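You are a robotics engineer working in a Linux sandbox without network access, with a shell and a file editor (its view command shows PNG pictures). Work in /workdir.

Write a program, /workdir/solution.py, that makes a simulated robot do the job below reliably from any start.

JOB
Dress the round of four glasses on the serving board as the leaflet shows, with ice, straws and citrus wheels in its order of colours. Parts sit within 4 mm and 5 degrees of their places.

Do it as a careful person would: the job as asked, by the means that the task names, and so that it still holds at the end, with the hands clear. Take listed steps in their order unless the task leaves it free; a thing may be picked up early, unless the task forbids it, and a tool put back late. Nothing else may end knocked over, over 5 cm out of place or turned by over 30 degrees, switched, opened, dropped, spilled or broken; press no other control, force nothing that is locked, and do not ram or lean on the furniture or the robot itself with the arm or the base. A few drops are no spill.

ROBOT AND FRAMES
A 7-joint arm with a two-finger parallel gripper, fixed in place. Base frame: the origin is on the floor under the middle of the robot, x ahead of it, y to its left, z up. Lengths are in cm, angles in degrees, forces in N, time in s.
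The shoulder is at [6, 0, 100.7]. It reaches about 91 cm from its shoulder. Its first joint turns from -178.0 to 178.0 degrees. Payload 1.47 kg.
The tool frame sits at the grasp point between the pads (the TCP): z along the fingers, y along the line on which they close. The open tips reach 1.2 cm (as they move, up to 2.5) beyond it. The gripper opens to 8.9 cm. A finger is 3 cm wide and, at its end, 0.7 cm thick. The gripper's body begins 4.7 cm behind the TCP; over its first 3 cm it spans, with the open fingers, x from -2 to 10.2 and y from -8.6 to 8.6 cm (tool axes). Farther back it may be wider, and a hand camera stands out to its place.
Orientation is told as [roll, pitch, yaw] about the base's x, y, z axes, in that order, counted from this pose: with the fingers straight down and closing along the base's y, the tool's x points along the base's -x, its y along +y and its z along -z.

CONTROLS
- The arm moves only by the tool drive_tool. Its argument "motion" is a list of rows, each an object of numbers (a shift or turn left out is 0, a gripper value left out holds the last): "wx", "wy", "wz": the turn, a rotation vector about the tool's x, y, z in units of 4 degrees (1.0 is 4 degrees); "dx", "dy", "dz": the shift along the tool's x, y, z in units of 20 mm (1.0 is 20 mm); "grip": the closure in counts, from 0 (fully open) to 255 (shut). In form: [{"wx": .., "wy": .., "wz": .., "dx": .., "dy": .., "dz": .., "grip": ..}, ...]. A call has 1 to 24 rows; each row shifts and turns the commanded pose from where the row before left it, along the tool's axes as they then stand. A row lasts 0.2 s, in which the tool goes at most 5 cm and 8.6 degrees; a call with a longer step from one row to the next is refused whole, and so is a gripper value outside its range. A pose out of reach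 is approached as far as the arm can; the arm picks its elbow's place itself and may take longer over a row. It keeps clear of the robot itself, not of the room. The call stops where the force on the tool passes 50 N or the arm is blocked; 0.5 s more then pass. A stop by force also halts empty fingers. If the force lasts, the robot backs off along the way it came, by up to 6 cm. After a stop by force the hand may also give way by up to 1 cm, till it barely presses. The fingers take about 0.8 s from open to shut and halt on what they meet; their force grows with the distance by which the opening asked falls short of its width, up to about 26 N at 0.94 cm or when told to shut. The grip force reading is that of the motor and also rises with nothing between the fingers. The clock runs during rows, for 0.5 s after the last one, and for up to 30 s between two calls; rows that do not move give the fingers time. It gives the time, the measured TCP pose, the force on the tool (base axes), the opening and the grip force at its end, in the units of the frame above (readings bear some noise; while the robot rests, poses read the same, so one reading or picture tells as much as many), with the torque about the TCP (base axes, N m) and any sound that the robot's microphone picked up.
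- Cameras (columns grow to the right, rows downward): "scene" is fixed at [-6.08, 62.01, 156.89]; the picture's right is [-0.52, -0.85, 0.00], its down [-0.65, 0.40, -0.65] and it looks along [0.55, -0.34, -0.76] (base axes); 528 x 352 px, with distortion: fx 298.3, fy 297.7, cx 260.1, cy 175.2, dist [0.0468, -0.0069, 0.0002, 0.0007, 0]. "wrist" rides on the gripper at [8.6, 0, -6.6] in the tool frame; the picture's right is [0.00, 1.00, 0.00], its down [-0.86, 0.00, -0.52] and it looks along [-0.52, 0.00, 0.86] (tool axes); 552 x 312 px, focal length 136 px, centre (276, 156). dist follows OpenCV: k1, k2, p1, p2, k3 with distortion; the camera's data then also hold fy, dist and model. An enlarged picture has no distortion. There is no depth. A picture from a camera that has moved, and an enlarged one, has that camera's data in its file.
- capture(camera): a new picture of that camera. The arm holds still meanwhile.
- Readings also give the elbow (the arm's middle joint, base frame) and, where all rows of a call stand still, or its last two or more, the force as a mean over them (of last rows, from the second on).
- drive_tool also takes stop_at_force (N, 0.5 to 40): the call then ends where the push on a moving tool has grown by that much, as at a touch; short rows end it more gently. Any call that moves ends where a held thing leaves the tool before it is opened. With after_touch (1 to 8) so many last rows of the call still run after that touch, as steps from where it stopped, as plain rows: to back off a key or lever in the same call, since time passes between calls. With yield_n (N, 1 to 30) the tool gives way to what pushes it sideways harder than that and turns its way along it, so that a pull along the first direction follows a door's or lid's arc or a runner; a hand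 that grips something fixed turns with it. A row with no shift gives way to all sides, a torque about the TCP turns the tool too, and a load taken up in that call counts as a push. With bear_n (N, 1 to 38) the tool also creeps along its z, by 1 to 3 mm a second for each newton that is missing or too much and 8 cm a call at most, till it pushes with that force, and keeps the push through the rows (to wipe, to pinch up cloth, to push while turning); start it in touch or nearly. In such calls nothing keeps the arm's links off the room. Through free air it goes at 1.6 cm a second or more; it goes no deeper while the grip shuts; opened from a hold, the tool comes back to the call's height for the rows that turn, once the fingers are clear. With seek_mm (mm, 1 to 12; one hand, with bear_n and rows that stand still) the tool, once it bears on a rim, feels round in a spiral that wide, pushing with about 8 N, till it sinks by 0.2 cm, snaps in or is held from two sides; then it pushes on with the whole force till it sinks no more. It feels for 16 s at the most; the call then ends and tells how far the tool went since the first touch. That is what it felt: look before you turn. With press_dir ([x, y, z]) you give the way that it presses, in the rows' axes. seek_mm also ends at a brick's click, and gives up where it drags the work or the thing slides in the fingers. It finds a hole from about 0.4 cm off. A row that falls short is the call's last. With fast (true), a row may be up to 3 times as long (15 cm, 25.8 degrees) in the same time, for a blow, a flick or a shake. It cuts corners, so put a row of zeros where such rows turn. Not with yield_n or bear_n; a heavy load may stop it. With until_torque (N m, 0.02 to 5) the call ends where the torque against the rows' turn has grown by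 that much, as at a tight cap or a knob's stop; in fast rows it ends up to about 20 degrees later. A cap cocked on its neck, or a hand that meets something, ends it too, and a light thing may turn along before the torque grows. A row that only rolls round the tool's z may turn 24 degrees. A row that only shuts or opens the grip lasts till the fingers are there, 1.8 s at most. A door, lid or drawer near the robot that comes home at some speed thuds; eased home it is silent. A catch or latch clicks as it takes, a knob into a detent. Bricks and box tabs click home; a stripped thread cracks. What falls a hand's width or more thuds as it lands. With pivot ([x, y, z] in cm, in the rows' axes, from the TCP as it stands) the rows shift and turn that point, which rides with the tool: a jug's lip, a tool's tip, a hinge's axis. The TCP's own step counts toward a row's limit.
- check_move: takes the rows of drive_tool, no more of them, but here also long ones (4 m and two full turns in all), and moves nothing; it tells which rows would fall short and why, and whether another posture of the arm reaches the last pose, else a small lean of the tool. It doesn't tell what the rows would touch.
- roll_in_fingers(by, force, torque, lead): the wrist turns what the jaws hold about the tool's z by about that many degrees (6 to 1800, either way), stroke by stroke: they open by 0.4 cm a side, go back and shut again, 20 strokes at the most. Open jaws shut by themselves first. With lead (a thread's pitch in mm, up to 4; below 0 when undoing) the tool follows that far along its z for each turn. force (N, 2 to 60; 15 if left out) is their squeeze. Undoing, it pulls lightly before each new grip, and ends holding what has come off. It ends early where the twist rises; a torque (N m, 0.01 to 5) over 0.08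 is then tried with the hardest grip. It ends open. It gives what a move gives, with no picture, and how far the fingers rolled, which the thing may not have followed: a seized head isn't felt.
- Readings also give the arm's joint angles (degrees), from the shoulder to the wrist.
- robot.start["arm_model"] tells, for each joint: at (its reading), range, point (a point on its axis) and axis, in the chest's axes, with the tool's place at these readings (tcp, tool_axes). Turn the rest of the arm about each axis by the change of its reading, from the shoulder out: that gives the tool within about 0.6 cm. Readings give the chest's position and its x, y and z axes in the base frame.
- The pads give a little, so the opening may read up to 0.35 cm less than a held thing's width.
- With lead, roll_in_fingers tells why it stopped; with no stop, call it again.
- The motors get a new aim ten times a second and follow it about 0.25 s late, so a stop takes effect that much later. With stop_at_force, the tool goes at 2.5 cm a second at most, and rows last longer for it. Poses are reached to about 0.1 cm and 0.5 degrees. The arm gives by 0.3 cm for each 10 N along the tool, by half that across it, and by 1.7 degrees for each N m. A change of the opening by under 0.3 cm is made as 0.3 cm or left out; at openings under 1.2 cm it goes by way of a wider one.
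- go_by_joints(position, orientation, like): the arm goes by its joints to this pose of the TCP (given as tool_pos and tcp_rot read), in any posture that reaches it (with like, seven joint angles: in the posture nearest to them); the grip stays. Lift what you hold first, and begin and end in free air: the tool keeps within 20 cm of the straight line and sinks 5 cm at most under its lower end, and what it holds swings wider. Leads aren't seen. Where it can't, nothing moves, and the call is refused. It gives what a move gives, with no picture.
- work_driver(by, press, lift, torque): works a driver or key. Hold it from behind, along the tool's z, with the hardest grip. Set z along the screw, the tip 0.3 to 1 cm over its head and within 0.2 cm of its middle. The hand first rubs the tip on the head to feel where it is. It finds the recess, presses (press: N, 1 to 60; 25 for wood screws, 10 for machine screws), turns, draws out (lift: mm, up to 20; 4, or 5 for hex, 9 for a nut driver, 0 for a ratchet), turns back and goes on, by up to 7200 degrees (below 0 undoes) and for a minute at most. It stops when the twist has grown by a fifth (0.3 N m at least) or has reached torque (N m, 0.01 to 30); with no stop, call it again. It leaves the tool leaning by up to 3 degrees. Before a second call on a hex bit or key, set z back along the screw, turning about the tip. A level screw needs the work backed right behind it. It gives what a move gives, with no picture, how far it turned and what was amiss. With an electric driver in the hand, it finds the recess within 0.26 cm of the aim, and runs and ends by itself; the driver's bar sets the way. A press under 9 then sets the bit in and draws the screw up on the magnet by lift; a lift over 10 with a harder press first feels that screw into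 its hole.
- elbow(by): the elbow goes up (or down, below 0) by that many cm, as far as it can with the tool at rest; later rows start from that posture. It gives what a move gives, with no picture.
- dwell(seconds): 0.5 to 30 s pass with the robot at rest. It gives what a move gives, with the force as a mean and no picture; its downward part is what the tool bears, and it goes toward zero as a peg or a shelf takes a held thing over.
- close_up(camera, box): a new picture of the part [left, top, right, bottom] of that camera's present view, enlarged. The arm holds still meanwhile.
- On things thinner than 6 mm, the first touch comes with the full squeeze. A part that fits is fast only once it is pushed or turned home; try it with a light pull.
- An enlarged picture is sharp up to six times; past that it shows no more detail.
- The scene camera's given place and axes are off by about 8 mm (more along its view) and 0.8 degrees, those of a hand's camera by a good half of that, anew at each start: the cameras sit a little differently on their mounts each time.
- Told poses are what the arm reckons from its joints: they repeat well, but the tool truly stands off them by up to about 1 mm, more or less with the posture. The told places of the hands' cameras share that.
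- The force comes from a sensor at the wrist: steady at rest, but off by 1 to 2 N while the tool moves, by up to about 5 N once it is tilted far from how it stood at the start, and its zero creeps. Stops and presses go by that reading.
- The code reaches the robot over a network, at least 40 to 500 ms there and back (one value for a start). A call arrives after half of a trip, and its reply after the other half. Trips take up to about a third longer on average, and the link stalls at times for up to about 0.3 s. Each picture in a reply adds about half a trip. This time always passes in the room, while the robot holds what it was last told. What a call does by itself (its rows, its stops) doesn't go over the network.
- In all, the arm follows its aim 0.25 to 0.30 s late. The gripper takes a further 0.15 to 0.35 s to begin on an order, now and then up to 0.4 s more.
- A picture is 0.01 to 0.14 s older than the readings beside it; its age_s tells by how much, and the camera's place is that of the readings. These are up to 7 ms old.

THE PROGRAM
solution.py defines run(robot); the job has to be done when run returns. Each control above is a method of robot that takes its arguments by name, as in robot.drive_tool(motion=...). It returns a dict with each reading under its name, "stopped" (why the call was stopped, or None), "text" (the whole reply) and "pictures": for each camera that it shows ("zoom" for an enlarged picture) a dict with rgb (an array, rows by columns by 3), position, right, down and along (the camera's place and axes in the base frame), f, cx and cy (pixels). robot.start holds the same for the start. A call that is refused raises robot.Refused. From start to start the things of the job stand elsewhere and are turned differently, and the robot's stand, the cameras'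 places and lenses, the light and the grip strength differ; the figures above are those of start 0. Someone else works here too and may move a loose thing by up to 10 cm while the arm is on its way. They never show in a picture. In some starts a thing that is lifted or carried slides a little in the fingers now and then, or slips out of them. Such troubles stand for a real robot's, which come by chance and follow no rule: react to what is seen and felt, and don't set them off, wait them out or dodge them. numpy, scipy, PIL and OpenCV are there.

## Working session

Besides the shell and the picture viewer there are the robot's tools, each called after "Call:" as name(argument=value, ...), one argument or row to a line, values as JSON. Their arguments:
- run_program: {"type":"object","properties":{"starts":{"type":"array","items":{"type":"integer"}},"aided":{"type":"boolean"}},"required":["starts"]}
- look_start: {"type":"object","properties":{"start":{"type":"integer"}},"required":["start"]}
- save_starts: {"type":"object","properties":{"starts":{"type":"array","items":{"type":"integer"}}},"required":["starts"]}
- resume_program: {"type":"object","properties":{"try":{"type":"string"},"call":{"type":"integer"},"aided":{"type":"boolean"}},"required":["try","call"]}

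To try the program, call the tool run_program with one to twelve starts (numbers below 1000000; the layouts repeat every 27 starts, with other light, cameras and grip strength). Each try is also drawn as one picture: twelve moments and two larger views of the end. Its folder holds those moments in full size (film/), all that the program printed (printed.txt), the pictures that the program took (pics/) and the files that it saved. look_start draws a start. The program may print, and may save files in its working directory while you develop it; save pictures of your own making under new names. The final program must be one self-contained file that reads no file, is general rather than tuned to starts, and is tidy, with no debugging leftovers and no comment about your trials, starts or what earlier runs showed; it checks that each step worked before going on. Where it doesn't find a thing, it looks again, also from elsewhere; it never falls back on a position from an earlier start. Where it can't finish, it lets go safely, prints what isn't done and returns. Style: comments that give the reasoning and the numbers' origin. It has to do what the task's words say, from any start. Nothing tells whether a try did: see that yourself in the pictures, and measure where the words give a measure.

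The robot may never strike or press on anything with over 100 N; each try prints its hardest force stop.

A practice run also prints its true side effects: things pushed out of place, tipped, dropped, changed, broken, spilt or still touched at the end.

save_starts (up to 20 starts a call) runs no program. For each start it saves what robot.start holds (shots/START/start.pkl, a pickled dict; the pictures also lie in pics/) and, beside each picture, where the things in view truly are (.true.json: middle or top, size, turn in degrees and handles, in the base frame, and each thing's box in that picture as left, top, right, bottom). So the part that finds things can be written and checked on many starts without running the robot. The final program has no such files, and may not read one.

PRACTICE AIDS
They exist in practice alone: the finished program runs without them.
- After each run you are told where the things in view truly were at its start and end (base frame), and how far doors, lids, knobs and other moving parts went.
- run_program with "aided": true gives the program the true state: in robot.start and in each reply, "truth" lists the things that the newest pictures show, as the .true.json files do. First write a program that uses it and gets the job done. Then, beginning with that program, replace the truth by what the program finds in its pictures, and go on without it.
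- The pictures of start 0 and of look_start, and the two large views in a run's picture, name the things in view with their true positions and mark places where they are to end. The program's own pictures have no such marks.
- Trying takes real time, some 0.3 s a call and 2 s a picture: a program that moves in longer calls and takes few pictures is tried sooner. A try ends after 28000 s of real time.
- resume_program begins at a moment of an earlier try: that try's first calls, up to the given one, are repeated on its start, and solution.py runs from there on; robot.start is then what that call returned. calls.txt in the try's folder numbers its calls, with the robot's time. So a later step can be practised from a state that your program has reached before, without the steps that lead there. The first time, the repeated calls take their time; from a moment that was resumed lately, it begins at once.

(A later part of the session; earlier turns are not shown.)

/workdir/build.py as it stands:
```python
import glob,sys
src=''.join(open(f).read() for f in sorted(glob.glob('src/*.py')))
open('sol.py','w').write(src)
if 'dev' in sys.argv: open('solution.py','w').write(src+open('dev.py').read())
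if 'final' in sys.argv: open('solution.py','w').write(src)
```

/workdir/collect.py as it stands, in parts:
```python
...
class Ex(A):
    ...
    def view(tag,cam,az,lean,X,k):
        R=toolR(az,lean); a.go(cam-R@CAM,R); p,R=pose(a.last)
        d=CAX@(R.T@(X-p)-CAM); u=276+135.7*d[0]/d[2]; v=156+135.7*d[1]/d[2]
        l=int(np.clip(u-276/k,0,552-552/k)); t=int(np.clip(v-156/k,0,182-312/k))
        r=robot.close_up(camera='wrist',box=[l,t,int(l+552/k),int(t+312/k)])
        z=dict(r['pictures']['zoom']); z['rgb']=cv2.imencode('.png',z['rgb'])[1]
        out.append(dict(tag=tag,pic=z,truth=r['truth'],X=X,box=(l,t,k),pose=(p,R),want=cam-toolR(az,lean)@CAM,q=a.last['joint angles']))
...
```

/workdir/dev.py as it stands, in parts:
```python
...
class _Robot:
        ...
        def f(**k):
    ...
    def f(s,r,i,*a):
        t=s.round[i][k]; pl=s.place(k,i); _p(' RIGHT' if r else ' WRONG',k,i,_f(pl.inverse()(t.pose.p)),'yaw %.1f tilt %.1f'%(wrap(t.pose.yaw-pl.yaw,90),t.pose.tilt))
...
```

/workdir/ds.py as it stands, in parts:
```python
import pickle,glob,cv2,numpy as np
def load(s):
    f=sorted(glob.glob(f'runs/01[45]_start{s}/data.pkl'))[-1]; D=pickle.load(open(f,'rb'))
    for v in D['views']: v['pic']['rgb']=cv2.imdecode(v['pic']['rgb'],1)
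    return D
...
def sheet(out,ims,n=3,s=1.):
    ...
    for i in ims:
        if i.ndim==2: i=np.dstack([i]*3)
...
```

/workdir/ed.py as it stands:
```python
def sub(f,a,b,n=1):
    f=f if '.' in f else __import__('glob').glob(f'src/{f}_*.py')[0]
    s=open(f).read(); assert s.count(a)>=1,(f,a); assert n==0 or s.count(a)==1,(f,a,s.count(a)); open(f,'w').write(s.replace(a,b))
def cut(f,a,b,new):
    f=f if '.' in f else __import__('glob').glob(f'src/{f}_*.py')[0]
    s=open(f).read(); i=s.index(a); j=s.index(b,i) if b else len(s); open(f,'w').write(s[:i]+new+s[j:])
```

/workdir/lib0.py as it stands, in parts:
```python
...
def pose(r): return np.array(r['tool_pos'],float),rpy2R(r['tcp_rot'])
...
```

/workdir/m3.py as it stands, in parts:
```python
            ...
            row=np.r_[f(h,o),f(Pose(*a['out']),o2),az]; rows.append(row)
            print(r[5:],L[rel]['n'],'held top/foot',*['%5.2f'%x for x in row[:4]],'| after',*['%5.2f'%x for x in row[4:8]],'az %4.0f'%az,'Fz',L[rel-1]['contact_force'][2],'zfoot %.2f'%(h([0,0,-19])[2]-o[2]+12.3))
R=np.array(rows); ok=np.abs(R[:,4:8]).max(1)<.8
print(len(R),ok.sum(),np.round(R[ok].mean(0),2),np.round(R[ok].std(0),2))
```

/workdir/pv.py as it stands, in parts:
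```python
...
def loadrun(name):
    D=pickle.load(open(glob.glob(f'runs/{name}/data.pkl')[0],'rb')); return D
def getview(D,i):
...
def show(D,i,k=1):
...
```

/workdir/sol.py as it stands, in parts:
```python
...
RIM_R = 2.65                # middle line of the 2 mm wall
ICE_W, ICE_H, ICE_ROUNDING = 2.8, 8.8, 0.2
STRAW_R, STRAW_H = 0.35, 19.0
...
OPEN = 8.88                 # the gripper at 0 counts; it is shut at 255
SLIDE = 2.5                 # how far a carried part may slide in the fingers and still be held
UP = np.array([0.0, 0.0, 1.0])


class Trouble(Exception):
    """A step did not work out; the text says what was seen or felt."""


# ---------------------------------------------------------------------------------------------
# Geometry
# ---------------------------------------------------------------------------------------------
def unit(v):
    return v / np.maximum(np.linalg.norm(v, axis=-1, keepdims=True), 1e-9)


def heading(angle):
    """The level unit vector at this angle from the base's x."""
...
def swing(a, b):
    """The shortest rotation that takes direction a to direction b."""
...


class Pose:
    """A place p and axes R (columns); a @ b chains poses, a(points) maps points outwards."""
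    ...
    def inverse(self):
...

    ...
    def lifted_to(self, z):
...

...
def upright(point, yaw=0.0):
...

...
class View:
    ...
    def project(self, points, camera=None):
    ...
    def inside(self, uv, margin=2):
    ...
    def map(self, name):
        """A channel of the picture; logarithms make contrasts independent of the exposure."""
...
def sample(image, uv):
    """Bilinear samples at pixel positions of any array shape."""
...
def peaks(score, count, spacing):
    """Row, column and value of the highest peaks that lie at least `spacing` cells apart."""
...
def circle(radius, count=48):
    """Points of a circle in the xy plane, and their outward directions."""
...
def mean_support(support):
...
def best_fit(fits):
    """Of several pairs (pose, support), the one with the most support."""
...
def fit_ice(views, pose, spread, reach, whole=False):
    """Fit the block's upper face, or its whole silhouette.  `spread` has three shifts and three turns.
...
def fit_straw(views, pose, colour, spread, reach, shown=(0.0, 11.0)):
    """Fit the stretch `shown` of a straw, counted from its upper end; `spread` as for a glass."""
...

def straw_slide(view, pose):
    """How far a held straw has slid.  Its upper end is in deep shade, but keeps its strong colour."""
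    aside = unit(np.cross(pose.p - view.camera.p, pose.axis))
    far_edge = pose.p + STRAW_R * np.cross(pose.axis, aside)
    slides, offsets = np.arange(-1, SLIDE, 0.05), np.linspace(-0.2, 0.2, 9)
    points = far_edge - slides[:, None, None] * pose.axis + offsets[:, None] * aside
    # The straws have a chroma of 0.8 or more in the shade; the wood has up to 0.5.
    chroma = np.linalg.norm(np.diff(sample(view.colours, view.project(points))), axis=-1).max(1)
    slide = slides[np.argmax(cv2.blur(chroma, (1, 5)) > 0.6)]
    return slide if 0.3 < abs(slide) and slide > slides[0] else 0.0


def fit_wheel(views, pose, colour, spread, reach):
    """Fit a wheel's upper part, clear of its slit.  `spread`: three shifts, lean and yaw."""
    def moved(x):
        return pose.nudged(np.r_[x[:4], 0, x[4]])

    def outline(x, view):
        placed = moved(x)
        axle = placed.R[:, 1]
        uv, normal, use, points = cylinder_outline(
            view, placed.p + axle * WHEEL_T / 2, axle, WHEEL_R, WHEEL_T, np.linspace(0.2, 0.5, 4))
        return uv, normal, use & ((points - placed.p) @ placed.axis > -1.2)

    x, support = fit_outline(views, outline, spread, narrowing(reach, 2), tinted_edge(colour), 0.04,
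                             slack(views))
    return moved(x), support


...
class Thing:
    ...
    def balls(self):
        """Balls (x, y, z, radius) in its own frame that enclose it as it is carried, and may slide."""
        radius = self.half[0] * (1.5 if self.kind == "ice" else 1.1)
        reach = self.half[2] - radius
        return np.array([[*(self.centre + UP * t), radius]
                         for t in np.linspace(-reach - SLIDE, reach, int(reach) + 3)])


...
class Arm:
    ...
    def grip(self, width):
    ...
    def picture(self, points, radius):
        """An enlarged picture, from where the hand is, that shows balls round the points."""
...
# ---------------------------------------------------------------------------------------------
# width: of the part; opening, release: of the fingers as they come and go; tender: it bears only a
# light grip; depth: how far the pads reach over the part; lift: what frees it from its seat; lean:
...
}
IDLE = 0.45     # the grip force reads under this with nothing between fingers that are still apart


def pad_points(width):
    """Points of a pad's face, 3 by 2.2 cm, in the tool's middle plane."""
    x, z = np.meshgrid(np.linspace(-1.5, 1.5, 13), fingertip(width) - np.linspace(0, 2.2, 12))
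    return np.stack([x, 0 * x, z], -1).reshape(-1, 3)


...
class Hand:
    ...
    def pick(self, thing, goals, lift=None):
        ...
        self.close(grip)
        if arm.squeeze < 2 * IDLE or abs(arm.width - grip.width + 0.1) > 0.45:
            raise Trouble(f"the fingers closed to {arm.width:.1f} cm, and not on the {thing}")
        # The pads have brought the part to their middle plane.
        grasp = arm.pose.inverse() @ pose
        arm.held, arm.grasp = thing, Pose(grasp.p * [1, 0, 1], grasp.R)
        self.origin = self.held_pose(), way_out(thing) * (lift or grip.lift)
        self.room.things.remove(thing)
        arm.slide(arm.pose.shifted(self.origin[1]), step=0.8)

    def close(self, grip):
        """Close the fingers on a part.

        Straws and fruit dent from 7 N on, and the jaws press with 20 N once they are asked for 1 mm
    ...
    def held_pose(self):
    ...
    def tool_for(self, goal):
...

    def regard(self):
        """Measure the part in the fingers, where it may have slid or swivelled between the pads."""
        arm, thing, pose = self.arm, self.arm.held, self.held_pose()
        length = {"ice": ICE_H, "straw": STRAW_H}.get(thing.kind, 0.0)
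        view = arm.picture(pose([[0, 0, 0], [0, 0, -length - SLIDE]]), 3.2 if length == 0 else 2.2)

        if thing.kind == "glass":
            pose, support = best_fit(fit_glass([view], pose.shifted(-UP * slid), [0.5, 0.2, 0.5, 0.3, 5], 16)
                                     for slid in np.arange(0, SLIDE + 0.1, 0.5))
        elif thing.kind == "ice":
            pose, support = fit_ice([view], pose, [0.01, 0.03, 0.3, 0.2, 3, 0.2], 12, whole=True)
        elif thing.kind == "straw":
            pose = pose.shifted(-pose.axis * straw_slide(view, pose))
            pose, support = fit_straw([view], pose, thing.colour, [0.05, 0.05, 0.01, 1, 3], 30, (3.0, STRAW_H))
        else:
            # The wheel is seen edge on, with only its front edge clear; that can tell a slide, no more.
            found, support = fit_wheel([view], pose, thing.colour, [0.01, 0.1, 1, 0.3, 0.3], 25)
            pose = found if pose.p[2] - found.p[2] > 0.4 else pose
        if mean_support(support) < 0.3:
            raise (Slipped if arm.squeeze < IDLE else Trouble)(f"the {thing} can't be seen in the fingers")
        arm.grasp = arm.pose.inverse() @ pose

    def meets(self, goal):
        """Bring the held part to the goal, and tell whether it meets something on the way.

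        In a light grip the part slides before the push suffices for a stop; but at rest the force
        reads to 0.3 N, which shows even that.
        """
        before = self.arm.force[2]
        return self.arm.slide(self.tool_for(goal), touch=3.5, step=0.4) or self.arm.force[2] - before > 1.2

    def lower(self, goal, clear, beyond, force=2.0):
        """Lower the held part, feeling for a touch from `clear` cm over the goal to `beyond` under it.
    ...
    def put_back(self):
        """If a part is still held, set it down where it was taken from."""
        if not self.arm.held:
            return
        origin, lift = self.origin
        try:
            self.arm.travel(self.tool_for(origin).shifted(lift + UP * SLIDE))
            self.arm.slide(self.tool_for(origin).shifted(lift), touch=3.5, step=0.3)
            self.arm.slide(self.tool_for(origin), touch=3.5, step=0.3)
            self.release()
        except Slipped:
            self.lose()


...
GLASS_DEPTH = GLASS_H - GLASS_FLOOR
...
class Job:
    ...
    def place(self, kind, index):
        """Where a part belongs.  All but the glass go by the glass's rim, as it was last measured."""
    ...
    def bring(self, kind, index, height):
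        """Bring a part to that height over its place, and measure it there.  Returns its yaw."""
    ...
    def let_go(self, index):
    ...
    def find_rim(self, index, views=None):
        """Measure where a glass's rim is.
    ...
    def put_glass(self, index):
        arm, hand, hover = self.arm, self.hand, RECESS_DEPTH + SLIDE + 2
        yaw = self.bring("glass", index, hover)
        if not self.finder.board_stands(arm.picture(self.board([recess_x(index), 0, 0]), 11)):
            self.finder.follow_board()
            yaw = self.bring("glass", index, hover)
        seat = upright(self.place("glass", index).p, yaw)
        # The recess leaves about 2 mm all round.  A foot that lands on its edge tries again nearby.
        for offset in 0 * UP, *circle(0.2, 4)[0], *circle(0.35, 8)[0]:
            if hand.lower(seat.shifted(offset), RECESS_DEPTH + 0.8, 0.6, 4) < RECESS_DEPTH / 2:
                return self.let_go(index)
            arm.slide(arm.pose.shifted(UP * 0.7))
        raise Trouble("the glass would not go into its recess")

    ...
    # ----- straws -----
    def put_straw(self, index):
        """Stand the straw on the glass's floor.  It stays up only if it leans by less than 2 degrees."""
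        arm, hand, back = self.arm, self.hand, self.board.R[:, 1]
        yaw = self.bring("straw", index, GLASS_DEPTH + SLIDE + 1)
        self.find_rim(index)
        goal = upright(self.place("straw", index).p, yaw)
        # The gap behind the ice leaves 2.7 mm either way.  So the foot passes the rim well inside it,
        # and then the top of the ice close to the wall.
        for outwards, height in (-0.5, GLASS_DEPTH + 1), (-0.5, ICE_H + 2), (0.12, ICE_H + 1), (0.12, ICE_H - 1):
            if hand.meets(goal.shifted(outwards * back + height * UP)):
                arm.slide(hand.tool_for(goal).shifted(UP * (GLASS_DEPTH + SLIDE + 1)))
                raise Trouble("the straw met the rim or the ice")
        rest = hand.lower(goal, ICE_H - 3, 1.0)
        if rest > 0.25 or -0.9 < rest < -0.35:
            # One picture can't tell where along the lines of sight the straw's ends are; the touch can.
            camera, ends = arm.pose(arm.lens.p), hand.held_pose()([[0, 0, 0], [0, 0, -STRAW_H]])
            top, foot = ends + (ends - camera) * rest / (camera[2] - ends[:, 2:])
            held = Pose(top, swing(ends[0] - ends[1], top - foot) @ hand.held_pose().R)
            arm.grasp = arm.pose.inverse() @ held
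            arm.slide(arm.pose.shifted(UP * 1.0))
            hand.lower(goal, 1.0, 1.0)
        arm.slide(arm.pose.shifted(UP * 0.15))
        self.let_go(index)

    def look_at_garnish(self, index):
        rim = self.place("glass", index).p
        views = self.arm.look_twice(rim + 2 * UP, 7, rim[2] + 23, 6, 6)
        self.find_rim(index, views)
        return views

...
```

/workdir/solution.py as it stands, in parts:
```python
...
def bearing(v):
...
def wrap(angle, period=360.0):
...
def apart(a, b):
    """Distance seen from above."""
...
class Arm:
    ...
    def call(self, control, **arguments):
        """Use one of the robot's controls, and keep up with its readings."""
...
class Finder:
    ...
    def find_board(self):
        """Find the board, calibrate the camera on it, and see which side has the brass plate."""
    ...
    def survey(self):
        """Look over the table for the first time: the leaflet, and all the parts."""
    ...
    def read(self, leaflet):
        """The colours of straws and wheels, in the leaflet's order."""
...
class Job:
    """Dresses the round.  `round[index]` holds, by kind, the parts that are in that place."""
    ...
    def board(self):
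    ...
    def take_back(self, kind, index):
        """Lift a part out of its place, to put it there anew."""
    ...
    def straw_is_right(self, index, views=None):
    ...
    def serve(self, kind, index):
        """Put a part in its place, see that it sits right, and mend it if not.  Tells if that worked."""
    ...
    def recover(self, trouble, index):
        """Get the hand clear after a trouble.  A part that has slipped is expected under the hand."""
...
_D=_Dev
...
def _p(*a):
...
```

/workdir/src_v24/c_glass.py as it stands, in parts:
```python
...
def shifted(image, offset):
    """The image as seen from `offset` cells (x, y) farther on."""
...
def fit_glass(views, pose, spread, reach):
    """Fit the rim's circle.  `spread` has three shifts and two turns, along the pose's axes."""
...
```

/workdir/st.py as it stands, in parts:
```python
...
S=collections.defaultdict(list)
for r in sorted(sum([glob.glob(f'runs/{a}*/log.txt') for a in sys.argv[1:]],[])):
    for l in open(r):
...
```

View /workdir/v/a.png

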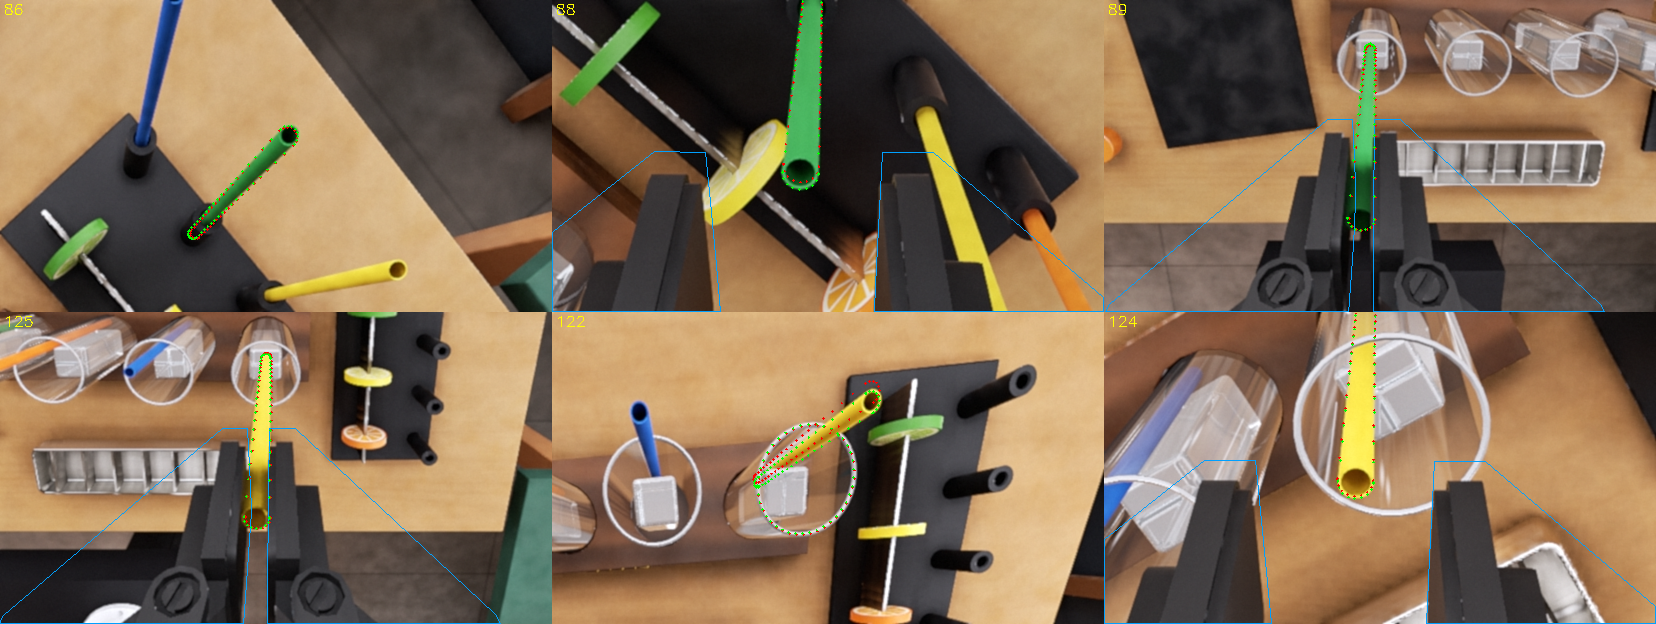

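```bash
cd /workdir; sed -i "s/ok=np.abs(R\[:,4:8\]).max(1)<.8/ok=np.abs(R[:,:8]).max(1)<.8/; s/^            print(r\[5:\]/            if 0: print(r[5:]/" m3.py; cat >> m3.py <<'E'
R=R[ok]
for sel,nm in ((np.abs(R[:,8])<30,'az0'),(np.abs(R[:,8])>150,'az180')):
  for lo,hi in ((-.5,-.15),(-.15,-.07),(-.07,0),(0,.07),(.07,.3)):
    m=sel&(R[:,3]>=lo)&(R[:,3]<hi)
    if m.sum(): print(nm,lo,hi,m.sum(),'held',np.round(R[m,:4].mean(0),2),'after',np.round(R[m,4:8].mean(0),2),np.round(R[m,4:8].std(0),2),'max foot',R[m,7].max().round(2))
E
for r in 026 027 029; do echo $r; python m3.py $r; done; cat x2.py | head -50
```

```text
026
28 27 [-2.000e-02 -3.000e-02 -2.000e-02 -4.000e-02  2.000e-02 -1.200e-01
 -1.000e-02 -1.300e-01  2.667e+01] [5.000e-02 5.000e-02 6.000e-02 1.000e-01 1.300e-01 2.100e-01 1.200e-01
 1.600e-01 6.389e+01]
az0 -0.5 -0.15 2 held [-0.04 -0.06  0.01 -0.16] after [-0.   -0.23  0.01 -0.26] [0.01 0.05 0.01 0.05] max foot -0.21
az0 -0.15 -0.07 6 held [-0.05 -0.07 -0.06 -0.11] after [ 0.02 -0.14 -0.08 -0.21] [0.12 0.18 0.11 0.12] max foot -0.04
az0 -0.07 0 6 held [ 0.02 -0.04  0.03 -0.04] after [ 0.03 -0.08  0.05 -0.17] [0.19 0.31 0.16 0.13] max foot -0.05
az0 0 0.07 4 held [-0.03  0.01  0.    0.03] after [-0.07 -0.12 -0.05 -0.14] [0.1  0.25 0.05 0.21] max foot 0.04
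az0 0.07 0.3 5 held [-0.01  0.03 -0.02  0.11] after [ 0.02 -0.04 -0.05  0.06] [0.09 0.08 0.08 0.06] max foot 0.13
az180 -0.5 -0.15 1 held [-0.04 -0.05  0.02 -0.22] after [ 0.12 -0.28  0.11 -0.12] [0. 0. 0. 0.] max foot -0.12
az180 -0.15 -0.07 2 held [-0.03 -0.1  -0.06 -0.09] after [ 0.13 -0.15  0.1  -0.05] [0.03 0.07 0.02 0.02] max foot -0.03
az180 -0.07 0 1 held [-0.04 -0.06 -0.05 -0.06] after [-0.08 -0.24 -0.07 -0.1 ] [0. 0. 0. 0.] max foot -0.1
027
029
45 33 [-0.   -0.01 -0.01  0.    0.03 -0.17 -0.01 -0.15 -5.43] [4.00e-02 1.00e-01 7.00e-02 9.00e-02 1.70e-01 2.20e-01 9.00e-02 1.60e-01
 6.98e+01]
az0 -0.5 -0.15 1 held [-0.   -0.04 -0.13 -0.16] after [ 0.14 -0.39 -0.03 -0.23] [0. 0. 0. 0.] max foot -0.23
az0 -0.15 -0.07 7 held [-0.01 -0.11 -0.02 -0.11] after [ 0.04 -0.04  0.03 -0.27] [0.13 0.25 0.06 0.22] max foot -0.12
az0 -0.07 0 5 held [ 0.01  0.01 -0.01 -0.02] after [ 0.01 -0.2  -0.04 -0.22] [0.18 0.17 0.09 0.11] max foot -0.04
az0 0 0.07 11 held [ 0.01  0.02 -0.    0.03] after [ 0.04 -0.23 -0.02 -0.13] [0.11 0.13 0.07 0.09] max foot 0.05
az0 0.07 0.3 4 held [-0.02  0.07 -0.01  0.11] after [ 0.02 -0.15 -0.03 -0.07] [0.22 0.15 0.17 0.15] max foot 0.06
az180 -0.07 0 1 held [-0.03 -0.03  0.06 -0.02] after [-0.45 -0.68 -0.02  0.04] [0. 0. 0. 0.] max foot 0.04
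az180 0 0.07 1 held [0.04 0.06 0.08 0.06] after [ 0.16 -0.04  0.05 -0.13] [0. 0. 0. 0.] max foot -0.13
az180 0.07 0.3 3 held [ 0.    0.04 -0.06  0.13] after [ 0.06  0.04 -0.05  0.02] [0.19 0.14 0.06 0.09] max foot 0.1

# ---- straw release experiment
def _sT(job,index,tag,fit=True):
    arm=job.arm; g=job.round[index]['glass'].pose.p; B=upright(g,job.board.yaw)
    arm.call('close_up',camera='wrist',box=[161,60,391,190])
    o=''
    for key,z in ('straw',85.9),('ice b',80.8):
        c=[t for t in _D.truth if key in t['name'] and apart(t['centre'],g)<3]
        if c: p=B.inverse()(c[0]['centre']); o+=' %s %.2f %.2f z%.1f t%d'%(key[0],p[0],p[1],c[0]['centre'][2],c[0]['tilt'])
    return tag+o
def _xrun(robot):
    job=Job(robot); f,arm,hand,room=job.finder,job.arm,job.hand,job.room
    f.find_board(); job.colours['straw'],job.colours['wheel']=f.read(f.survey())
    for i in range(4): job.serve('glass',i)
    for i in 1,2: job.serve('ice',i)
    rng=np.random.default_rng(int(abs(job.board.p[0]*100)))
    order=list(rng.permutation(6))+list(rng.permutation(6))+list(rng.permutation(6))
    for k,mode in enumerate(order):
        index=1+k%2; wall,end=mode%2,mode//2
        try:
            if 'straw' in job.round[index]: job.straw_is_right(index); job.take_back('straw',index)
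            back=job.board.R[:,1]
            yaw=job.bring('straw',index,GLASS_DEPTH+SLIDE+1); job.find_rim(index)
            goal=upright(job.place('straw',index).p-0.02*back,yaw)
            o=0.15*wall
            for outwards,height in (-0.5,GLASS_DEPTH+1),(-0.5,ICE_H+2),(o,ICE_H+1),(o,ICE_H-1):
                if hand.meets(goal.shifted(outwards*back+height*UP)): raise Trouble('met')
            arm.slide(hand.tool_for(goal).shifted(UP*5)); arm.slide(hand.tool_for(goal).shifted(UP*0.8),step=.4)
            L=[_sT(job,index,'pre')]
            hand.lower(goal,0.8,0.8); L.append(_sT(job,index,'floor'))
            if end==0: arm.slide(arm.pose.shifted(UP*0.1))
            if end==2: arm.slide(arm.pose.shifted(UP*0.3))
            e=goal.inverse()@hand.held_pose(); e=upright(0*UP,job.board.yaw).inverse()(hand.held_pose()([0,0,-19])-goal([0,0,-19]))
            thing=arm.held; thing.pose=hand.held_pose(); job.enter(thing,index); arm.held=None; room.things.append(thing)
            arm.grip(1.4); L.append(_sT(job,index,'open'))
            arm.slide(arm.pose.shifted(UP*5.1),step=1.0); L.append(_sT(job,index,'up'))
            arm.call('dwell',seconds=8); L.append(_sT(job,index,'late'))
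            _p('XX wall',wall,'end',end,'foot',_f(e),' | '.join(L))
        except Trouble as t:
            _p('XX trouble',t); job.recover(t,index)
_run=_xrunTraceback (most recent call last):
  File "/workdir/m3.py", line 22, in <module>
    h=toolpose(L[rel-1])@grasp; o=rim['out'][0]; o2=rim2['out'][0]
      ~~~~~~~~^^^^^^^^^^
  File "/workdir/m3.py", line 3, in toolpose
    def toolpose(e): return Pose(e['tool_pos'],Rotation.from_euler('xyz',e['tcp_rot'],degrees=True).as_matrix()@DOWNWARD)
                                 ~^^^^^^^^^^^^
KeyError: 'tool_pos'
```

```bash
cd /workdir; grep -h "XX wall" runs/027*/log.txt | python -c "
import sys,re,numpy as np,collections
S=collections.defaultdict(list)
for l in sys.stdin:
    w,e=re.search(r'wall (\d) end (\d)',l).groups(); f=list(map(float,re.search(r'foot (\S+) (\S+)',l).groups()))
    v=re.findall(r'(pre|floor|open|up|late) s (\S+) (\S+) z\S+ t(\d+)',l)
    if len(v)==5 and all(int(x[3])<3 for x in v): S[w,e].append([f[1]]+[float(x[2]) for x in v])
    else: S[w,e,'fell'].append([0])
for k in sorted(S): print(k,len(S[k]),np.round(np.mean(S[k],0),2),np.round(np.std(S[k],0),2))
"
```

```text
('0', '0') 9 [-0.03  1.86  1.86  1.83  1.83  1.83] [0.07 0.08 0.1  0.13 0.14 0.14]
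('0', '0', 'fell') 3 [0.] [0.]
('0', '1') 9 [-0.01  1.81  1.91  1.88  1.88  1.88] [0.06 0.1  0.05 0.08 0.1  0.1 ]
('0', '1', 'fell') 3 [0.] [0.]
('0', '2') 10 [0.04 1.89 1.89 1.82 1.84 1.85] [0.05 0.09 0.09 0.14 0.14 0.14]
('1', '0') 11 [0.03 1.83 1.87 1.8  1.81 1.83] [0.04 0.17 0.14 0.13 0.16 0.15]
('1', '1') 9 [0.04 1.84 1.89 1.82 1.84 1.84] [0.02 0.11 0.08 0.06 0.09 0.09]
('1', '1', 'fell') 2 [0.] [0.]
('1', '2') 6 [0.03 1.85 1.9  1.84 1.79 1.8 ] [0.06 0.1  0.09 0.14 0.12 0.12]
('1', '2', 'fell') 3 [0.] [0.]
```

```bash
cd /workdir; cat > m4.py <<'E'
import sys,glob
from pv import *
def raw(view,pose):
    aside = unit(np.cross(pose.p - view.camera.p, pose.axis))
    far_edge = pose.p + STRAW_R * np.cross(pose.axis, aside)
    slides, offsets = np.arange(-1, SLIDE, 0.05), np.linspace(-0.2, 0.2, 9)
    points = far_edge - slides[:, None, None] * pose.axis + offsets[:, None] * aside
    chroma = np.linalg.norm(np.diff(sample(view.colours, view.project(points))), axis=-1).max(1)
    return slides[np.argmax(cv2.blur(chroma, (1, 5)) > 0.6)],chroma
ims=[];S={}
for r in sorted(sum([glob.glob(f'runs/{a}*') for a in sys.argv[1:]],[])):
    D=pickle.load(open(r+'/data.pkl','rb')); o=[]
    for c in D['cases']:
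        if c['kind']=='straw' and c['ctx']=='regard':
            v=getview(D,c['views'][0]); P=Pose(*c['out']); s,ch=raw(v,P); col=c['a'][0]
            t=min([t for t in D['views'][c['views'][0]]['truth'] if 'straw' in t['name']],key=lambda t:np.linalg.norm(t['centre']-P([0,0,-9.5])))
            e=P([0,0,-9.5])-t['centre']; ex=e@unit(Pose(*D['views'][c['views'][0]]['tool']).R[:,0]*[1,1,0])
            S.setdefault(col,[]).append((s,ex,e[2]))
            if len(ims)<24 and (len(S[col])%5==0):
                u=v.project(P.p).astype(int); im=show(D,c['views'][0],1); im=cv2.resize(im[max(u[1]-50,0):u[1]+40,u[0]-45:u[0]+45],(270,270),interpolation=cv2.INTER_CUBIC); cv2.putText(im,'%.2f'%s,(3,20),0,.7,(255,255,0),2); ims.append(im)
for k,v in S.items():
    v=np.array(v); print(k,len(v),v.mean(0).round(2),v.std(0).round(2),'| resid', (v[:,0]*.67+v[:,1]-.55*v[:,2]).mean().round(2),(v[:,0]*.67+v[:,1]-.55*v[:,2]).std().round(2))
sheet('v/a.png',ims,6,1)
E
python m4.py 026 027 029
```

```text
green 19 [ 0.04 -0.05 -0.18] [0.09 0.08 0.11] | resid 0.07 0.08
orange 58 [-0.01  0.02  0.01] [0.1  0.12 0.17] | resid 0.01 0.09
blue 46 [-0.02  0.   -0.08] [0.17 0.15 0.2 ] | resid 0.03 0.12
yellow 16 [-0.01 -0.06 -0.1 ] [0.11 0.1  0.17] | resid -0.01 0.07
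```

View /workdir/v/a.png

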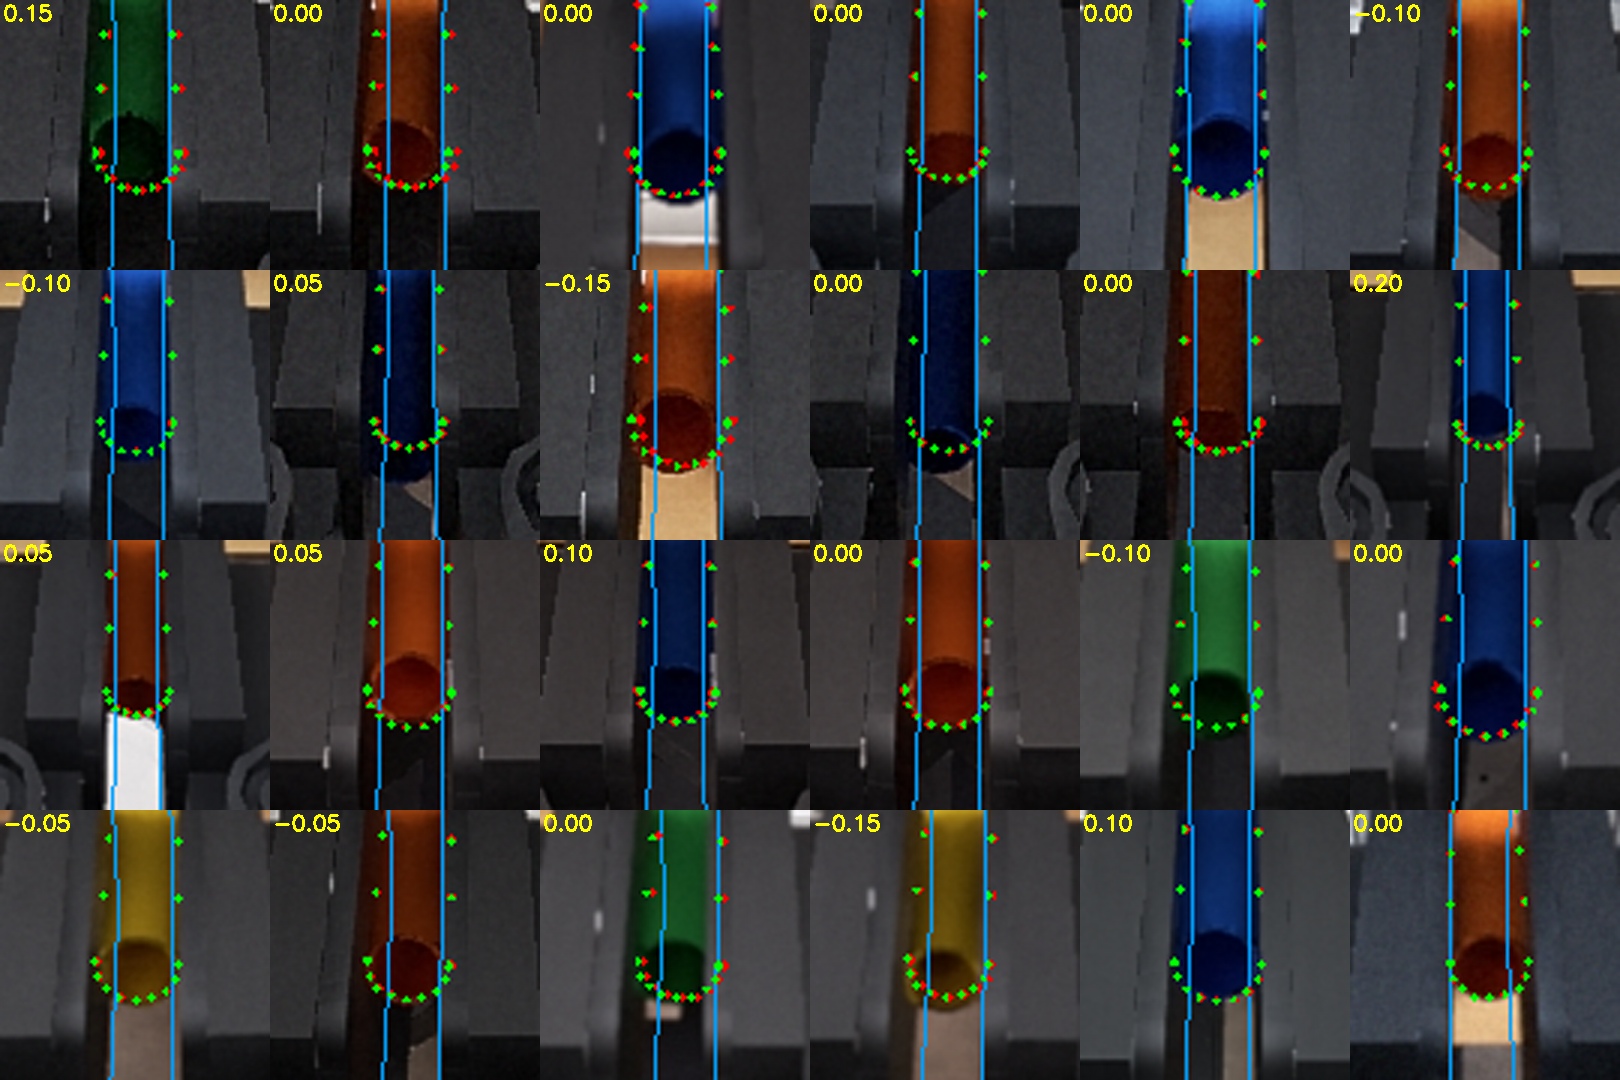

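```bash
cd /workdir; python pv.py 028_start0 49 52 028_start10 53 56 028_start18 40 43 028_start2 40 43 028_start19 49 52 028_start15 40 43
```

```text
(no output)
```

View /workdir/v/a.png

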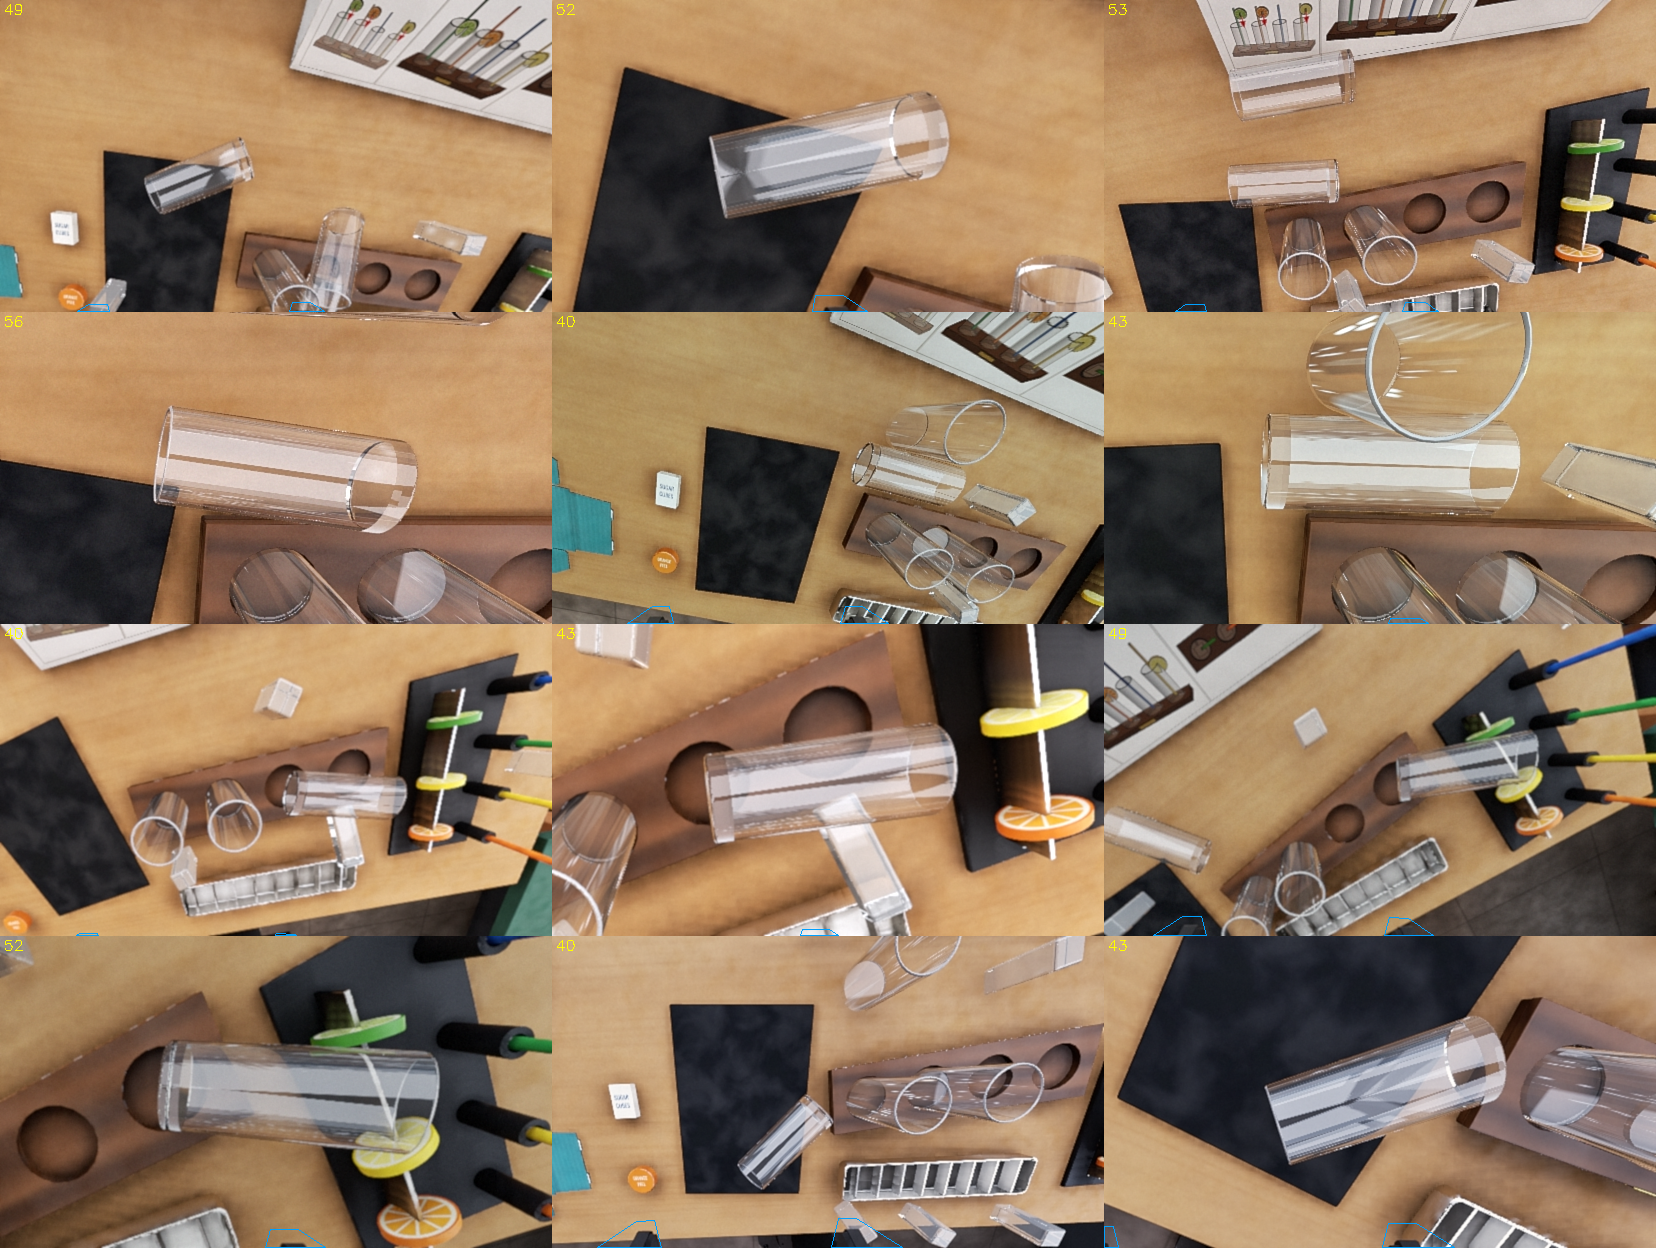

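```bash
cd /workdir; cp -r src src_v29; cat > e1.py <<'E'
from ed import *
# grips move to the head; a part can slide by as much as the pads reach over it
cut('i','# width: of the part;','def pad_points','''IDLE = 0.45     # the grip force reads under this with nothing between fingers that are still apart


''')
sub('a','''SLIDE = 2.5                 # how far a carried part may slide in the fingers and still be held
UP = np.array([0.0, 0.0, 1.0])
''','''UP = np.array([0.0, 0.0, 1.0])

# How each kind of part is held.
#   width: of the part;  opening, release: of the fingers as they come and go
#   tender: it bears only a light grip
#   depth: how far the pads reach over it, and so also how far it can slide and still be held
#   lift: what frees it from its seat;  lean: that of the fingers at which the camera sees it best
Grip = namedtuple("Grip", "width opening release tender depth lift lean")
GRIPS = {
    "glass": Grip(5.5, 8.0, 7.0, False, 4.8, 4.0, 25),
    "ice": Grip(2.8, 4.8, 4.2, False, 1.1, 4.0, 5),
    "straw": Grip(0.7, 2.6, 1.4, True, 2.6, 7.0, 15),
    "wheel": Grip(0.7, 2.6, 1.5, True, 1.7, 4.5, 10),
}
''')
sub('f','''        reach = self.half[2] - radius
        return np.array([[*(self.centre + UP * t), radius]
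                         for t in np.linspace(-reach - SLIDE, reach, int(reach) + 3)])''','''        reach, slide = self.half[2] - radius, GRIPS[self.kind].depth
        return np.array([[*(self.centre + UP * t), radius]
                         for t in np.linspace(-reach - slide, reach, int(reach + slide) + 1)])''')
open('src/c_glass.py','a').write('''

def spot_held_glass(view, pose):
    """Pose and support of a glass between the pads, which may have slid down and a little aside."""
    lines = cv2.morphologyEx(view.map("blue"), cv2.MORPH_TOPHAT, np.ones((15, 15)))
    x, z = np.meshgrid(np.arange(-2, 2.01, 0.1), np.arange(0.5, -GRIPS["glass"].depth - 0.5, -0.1))
    middles = pose(np.stack([x, 0 * x, z], -1))
    pixels = [view.project(middles + point) for point in circle(RIM_R, 40)[0] @ pose.R.T]
    score = sum(np.tanh(sample(lines, uv) / 0.1) * view.inside(uv) for uv in pixels)
    guesses = [pose] + [Pose(middles[row, col], pose.R) for row, col, _ in peaks(score, 3, 4)]
    return best_fit(fit_glass([view], guess, [0.5, 0.2, 0.5, 0.3, 5], 16) for guess in guesses)
''')
cut('e','def straw_slide','def fit_wheel','''def straw_end(view, pose):
    """By how much a held straw's upper end seems lower than in this pose, and its far edge there.

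    That end is in deep shade between the pads, but keeps its strong colour.
    """
    aside = unit(np.cross(pose.p - view.camera.p, pose.axis))
    slides, offsets = np.arange(-1.5, GRIPS["straw"].depth, 0.05), np.linspace(-0.2, 0.2, 9)
    edges = pose.p + STRAW_R * np.cross(pose.axis, aside) - slides[:, None] * pose.axis
    colours = sample(view.colours, view.project(edges[:, None] + offsets[:, None] * aside))
    # The straws have a chroma of 0.8 or more in the shade; the wood has up to 0.5.
    first = np.argmax(cv2.blur(np.linalg.norm(np.diff(colours), axis=-1).max(1), (1, 5)) > 0.6)
    first = first or np.argmin(np.abs(slides))
    return slides[first], edges[first]


def spot_held_straw(view, pose, colour, gauged):
    """Pose and support of a straw between the pads.

    In one picture, a straw that has slid down looks like one that sits nearer the pads' front.
    Only when its height has been `gauged` by touch does the upper end tell where across the pads it is.
    """
    slide, edge = straw_end(view, pose)
    if gauged:
        sight = edge - view.camera.p
        ahead = sight * slide / (sight @ pose.axis) + slide * 0 * pose.axis
        top = pose.p + np.clip(pose.R[:, 0] @ ahead, -1, 1) * pose.R[:, 0]
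        pose = Pose(top, swing(pose.axis, top - pose([0, 0, -STRAW_H])) @ pose.R)
    elif slide > 0.6:
        pose = pose.shifted(-pose.axis * slide)
    return fit_straw([view], pose, colour, [0.02, 0.05, 0.01, 1, 3], 30, (3.0, STRAW_H))


'''.replace(" + slide * 0 * pose.axis",""))
cut('i','    def regard(self)','    def meets','''    def regard(self, gauged=False):
        """Measure the part in the fingers, where it may have slid or swivelled between the pads.

        Returns how far it is from where it was thought to be.
        """
        arm, thing, pose = self.arm, self.arm.held, self.held_pose()
        length = {"ice": ICE_H, "straw": STRAW_H}.get(thing.kind, 0.0) + GRIPS[thing.kind].depth
        view = arm.picture(pose([[0, 0, 0], [0, 0, -length]]), 3.4 if thing.kind in ("glass", "wheel") else 2.2)
        if thing.kind == "glass":
            found, support = spot_held_glass(view, pose)
        elif thing.kind == "ice":
            found, support = fit_ice([view], pose, [0.01, 0.03, 0.3, 0.2, 3, 0.2], 12, whole=True)
        elif thing.kind == "straw":
            found, support = spot_held_straw(view, pose, thing.colour, gauged)
        else:
            # The wheel is seen edge on, with only its front edge clear; that can tell a slide, no more.
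            found, support = fit_wheel([view], pose, thing.colour, [0.01, 0.1, 1, 0.3, 0.3], 25)
            found = found if pose.p[2] - found.p[2] > 0.4 else pose
        if mean_support(support) < 0.3:
            raise (Slipped if arm.squeeze < IDLE else Trouble)(f"the {thing} can't be seen in the fingers")
        arm.grasp = arm.pose.inverse() @ found
        return np.linalg.norm(found.p - pose.p)

    def gauge(self, goal):
        """Set a straw's foot on a known surface.  Whatever its slide was, its height is then known."""
        self.lower(goal, 1.2, 0.9)
        pose = self.held_pose()
        self.arm.grasp = self.arm.pose.inverse() @ pose.shifted(pose.axis * (goal.p[2] - pose.p[2]))
        self.regard(gauged=True)
        self.arm.slide(self.arm.pose.shifted(UP * 1.0))

''')
sub('i','''        arm.slide(arm.pose.shifted(self.origin[1]), step=0.8)
''','''        arm.slide(arm.pose.shifted(self.origin[1]), step=0.8)
        if thing.kind == "glass" and not thing.lying and self.regard() > grip.depth / 2:
            self.put_back()
            raise Trouble("the glass slid too far in the fingers to be carried")
''')
sub('i','lift + UP * SLIDE','lift + UP * GRIPS[self.arm.held.kind].depth')
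sub('j','RECESS_DEPTH + SLIDE + 2','RECESS_DEPTH + GRIPS["glass"].depth + 1.2')
cut('j','    def put_straw','    def look_at_garnish','''    def put_straw(self, index):
        """Stand the straw on the glass's floor.  It stays up only if it leans by less than 2 degrees."""
        arm, hand, hover = self.arm, self.hand, GLASS_DEPTH + GRIPS["straw"].depth + 1
        yaw = self.bring("straw", index, hover)
        self.find_rim(index)
        on_ice = upright(self.place("ice", index).p + STRAW_H * UP, yaw)
        arm.slide(hand.tool_for(on_ice).shifted(UP * (hover - ICE_H)))
        met = hand.meets(on_ice.shifted(UP * 1.2))
        if not met:
            hand.gauge(on_ice)
            goal = upright(self.place("straw", index).p, yaw)
            # The gap behind the ice leaves about 2 mm either way.
            met = any(hand.meets(goal.shifted(UP * height)) for height in (ICE_H + 1, ICE_H - 1, 0.6))
        if met:
            arm.slide(arm.pose.lifted_to(hand.tool_for(on_ice).p[2] + hover - ICE_H))
            raise Trouble("the straw met the rim or the ice")
        arm.slide(hand.tool_for(goal).shifted(UP * 0.1), step=0.2)
        self.let_go(index)

''')
E
python e1.py; grep -n SLIDE src/*.py; python build.py; cat > t1.py <<'E'
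from pv import *
ims=[]
for nm,ids in (('029_start4',(46,47,25)),('029_start5',(39,41,32))):
    D=loadrun(nm)
    c0=[c for c in D['cases'] if c['ctx']=='regard' and c['kind']=='glass']
    for i in ids:
        cs=[c for c in c0 if c['views']==[i]]
        if not cs: continue
        v=getview(D,i); P=Pose(*cs[0]['pose']); Q,s=spot_held_glass(v,P)
        mid=Q([0,0,-6.75]); t=min([t for t in D['views'][i]['truth'] if 'glass' in t['name']],key=lambda t:np.linalg.norm(t['centre']-mid))
        print(nm,i,s,np.round(P.inverse()(Q.p),2),np.round(mid-t['centre'],2),round(Q.tilt,1),t['tilt'])
E
python t1.py
```

```text
029_start4 46 [0.97727273] [ 0.71 -0.04 -2.62] [ 0.1   0.18 -0.01] 2.3 2
029_start4 47 [0.97727273] [ 0.7   0.01 -2.51] [0.08 0.1  0.03] 2.4 2
029_start4 25 [0.96969697] [ 0.02 -0.05 -0.02] [-0.07  0.09  0.03] 0.0 0
029_start5 39 [1.] [ 0.07  0.   -3.82] [-0.12 -0.01  0.08] 5.3 6
029_start5 41 [1.] [ 0.08  0.01 -3.88] [-0.05 -0.06  0.04] 5.3 6
029_start5 32 [0.96875] [ 0.05 -0.1   0.02] [ 0.04 -0.04  0.03] 0.2 0
```

```bash
cd /workdir; cat > e1.py <<'E'
from ed import *
sub('e','''    if gauged:
        sight = edge - view.camera.p
        ahead = sight * slide / (sight @ pose.axis)
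        top = pose.p + np.clip(pose.R[:, 0] @ ahead, -1, 1) * pose.R[:, 0]
        pose = Pose(top, swing(pose.axis, top - pose([0, 0, -STRAW_H])) @ pose.R)
    elif slide > 0.6:''','''    sight = unit(edge - view.camera.p) @ pose.R
    if gauged and sight[2] < -0.5:
        top = pose([slide * sight[0] / sight[2], 0, 0])
        pose = Pose(top, swing(pose.axis, top - pose([0, 0, -STRAW_H])) @ pose.R)
    elif not gauged and slide > 0.6:''')
E
python e1.py; cat > x4.py <<'E'

# ---- straw release experiment: closing direction
def _sT(job,index,tag):
    arm=job.arm; g=job.round[index]['glass'].pose.p
    arm.call('close_up',camera='wrist',box=[161,60,391,190])
    G=[t for t in _D.truth if 'glass' in t['name'] and apart(t['centre'],g)<3]
    B=upright(G[0]['centre'] if G else g,job.board.yaw); o=''
    for key in ('straw','ice b'):
        c=[t for t in _D.truth if key in t['name'] and apart(t['centre'],g)<3]
        if c: p=B.inverse()(c[0]['centre']); o+=' %s %.2f %.2f z%.1f t%d'%(key[0],p[0],p[1],c[0]['centre'][2],c[0]['tilt'])
    return tag+o
_M=[0]; _L=[]
_goals=Job.goals
def _g(s,kind,index):
    G=_goals(s,kind,index)
    if kind=='straw': G=[(3*abs(np.cos(np.radians(15*k+_M[0]))),p) for k,(c,p) in enumerate(G)]
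    return G
Job.goals=_g
_lg=Job.let_go
def _l(s,index):
    k=s.arm.held.kind
    if k=='straw': _L.append('az %.0f '%wrap(bearing(s.arm.pose.R[:,0])-s.board.yaw-90)+_sT(s,index,'pre'))
    _lg(s,index)
Job.let_go=_l
def _xrun(robot):
    job=Job(robot); f,arm,hand,room=job.finder,job.arm,job.hand,job.room
    f.find_board(); job.colours['straw'],job.colours['wheel']=f.read(f.survey())
    for i in range(4): job.serve('glass',i)
    for i in 1,2: job.serve('ice',i)
    rng=np.random.default_rng(int(abs(job.board.p[0]*100)))
    for k,mode in enumerate(rng.permutation(16)%2):
        index=1+k%2; _M[0]=90*mode; del _L[:]
        try:
            if 'straw' in job.round[index]:
                ok=job.straw_is_right(index); _p('YY',k-2,ok,_sT(job,index,'later')); job.take_back('straw',index)
            job.put_straw(index); _L.append(_sT(job,index,'up'))
            arm.call('dwell',seconds=8); _L.append(_sT(job,index,'late'))
            _p('XX',k,'mode',mode,' | '.join(_L))
        except Trouble as t:
            _p('XX trouble',k,t); job.recover(t,index)
_run=_xrun
E
python build.py dev; cat x4.py >> solution.py; python -c "import solution"
```

```text
(no output)
```

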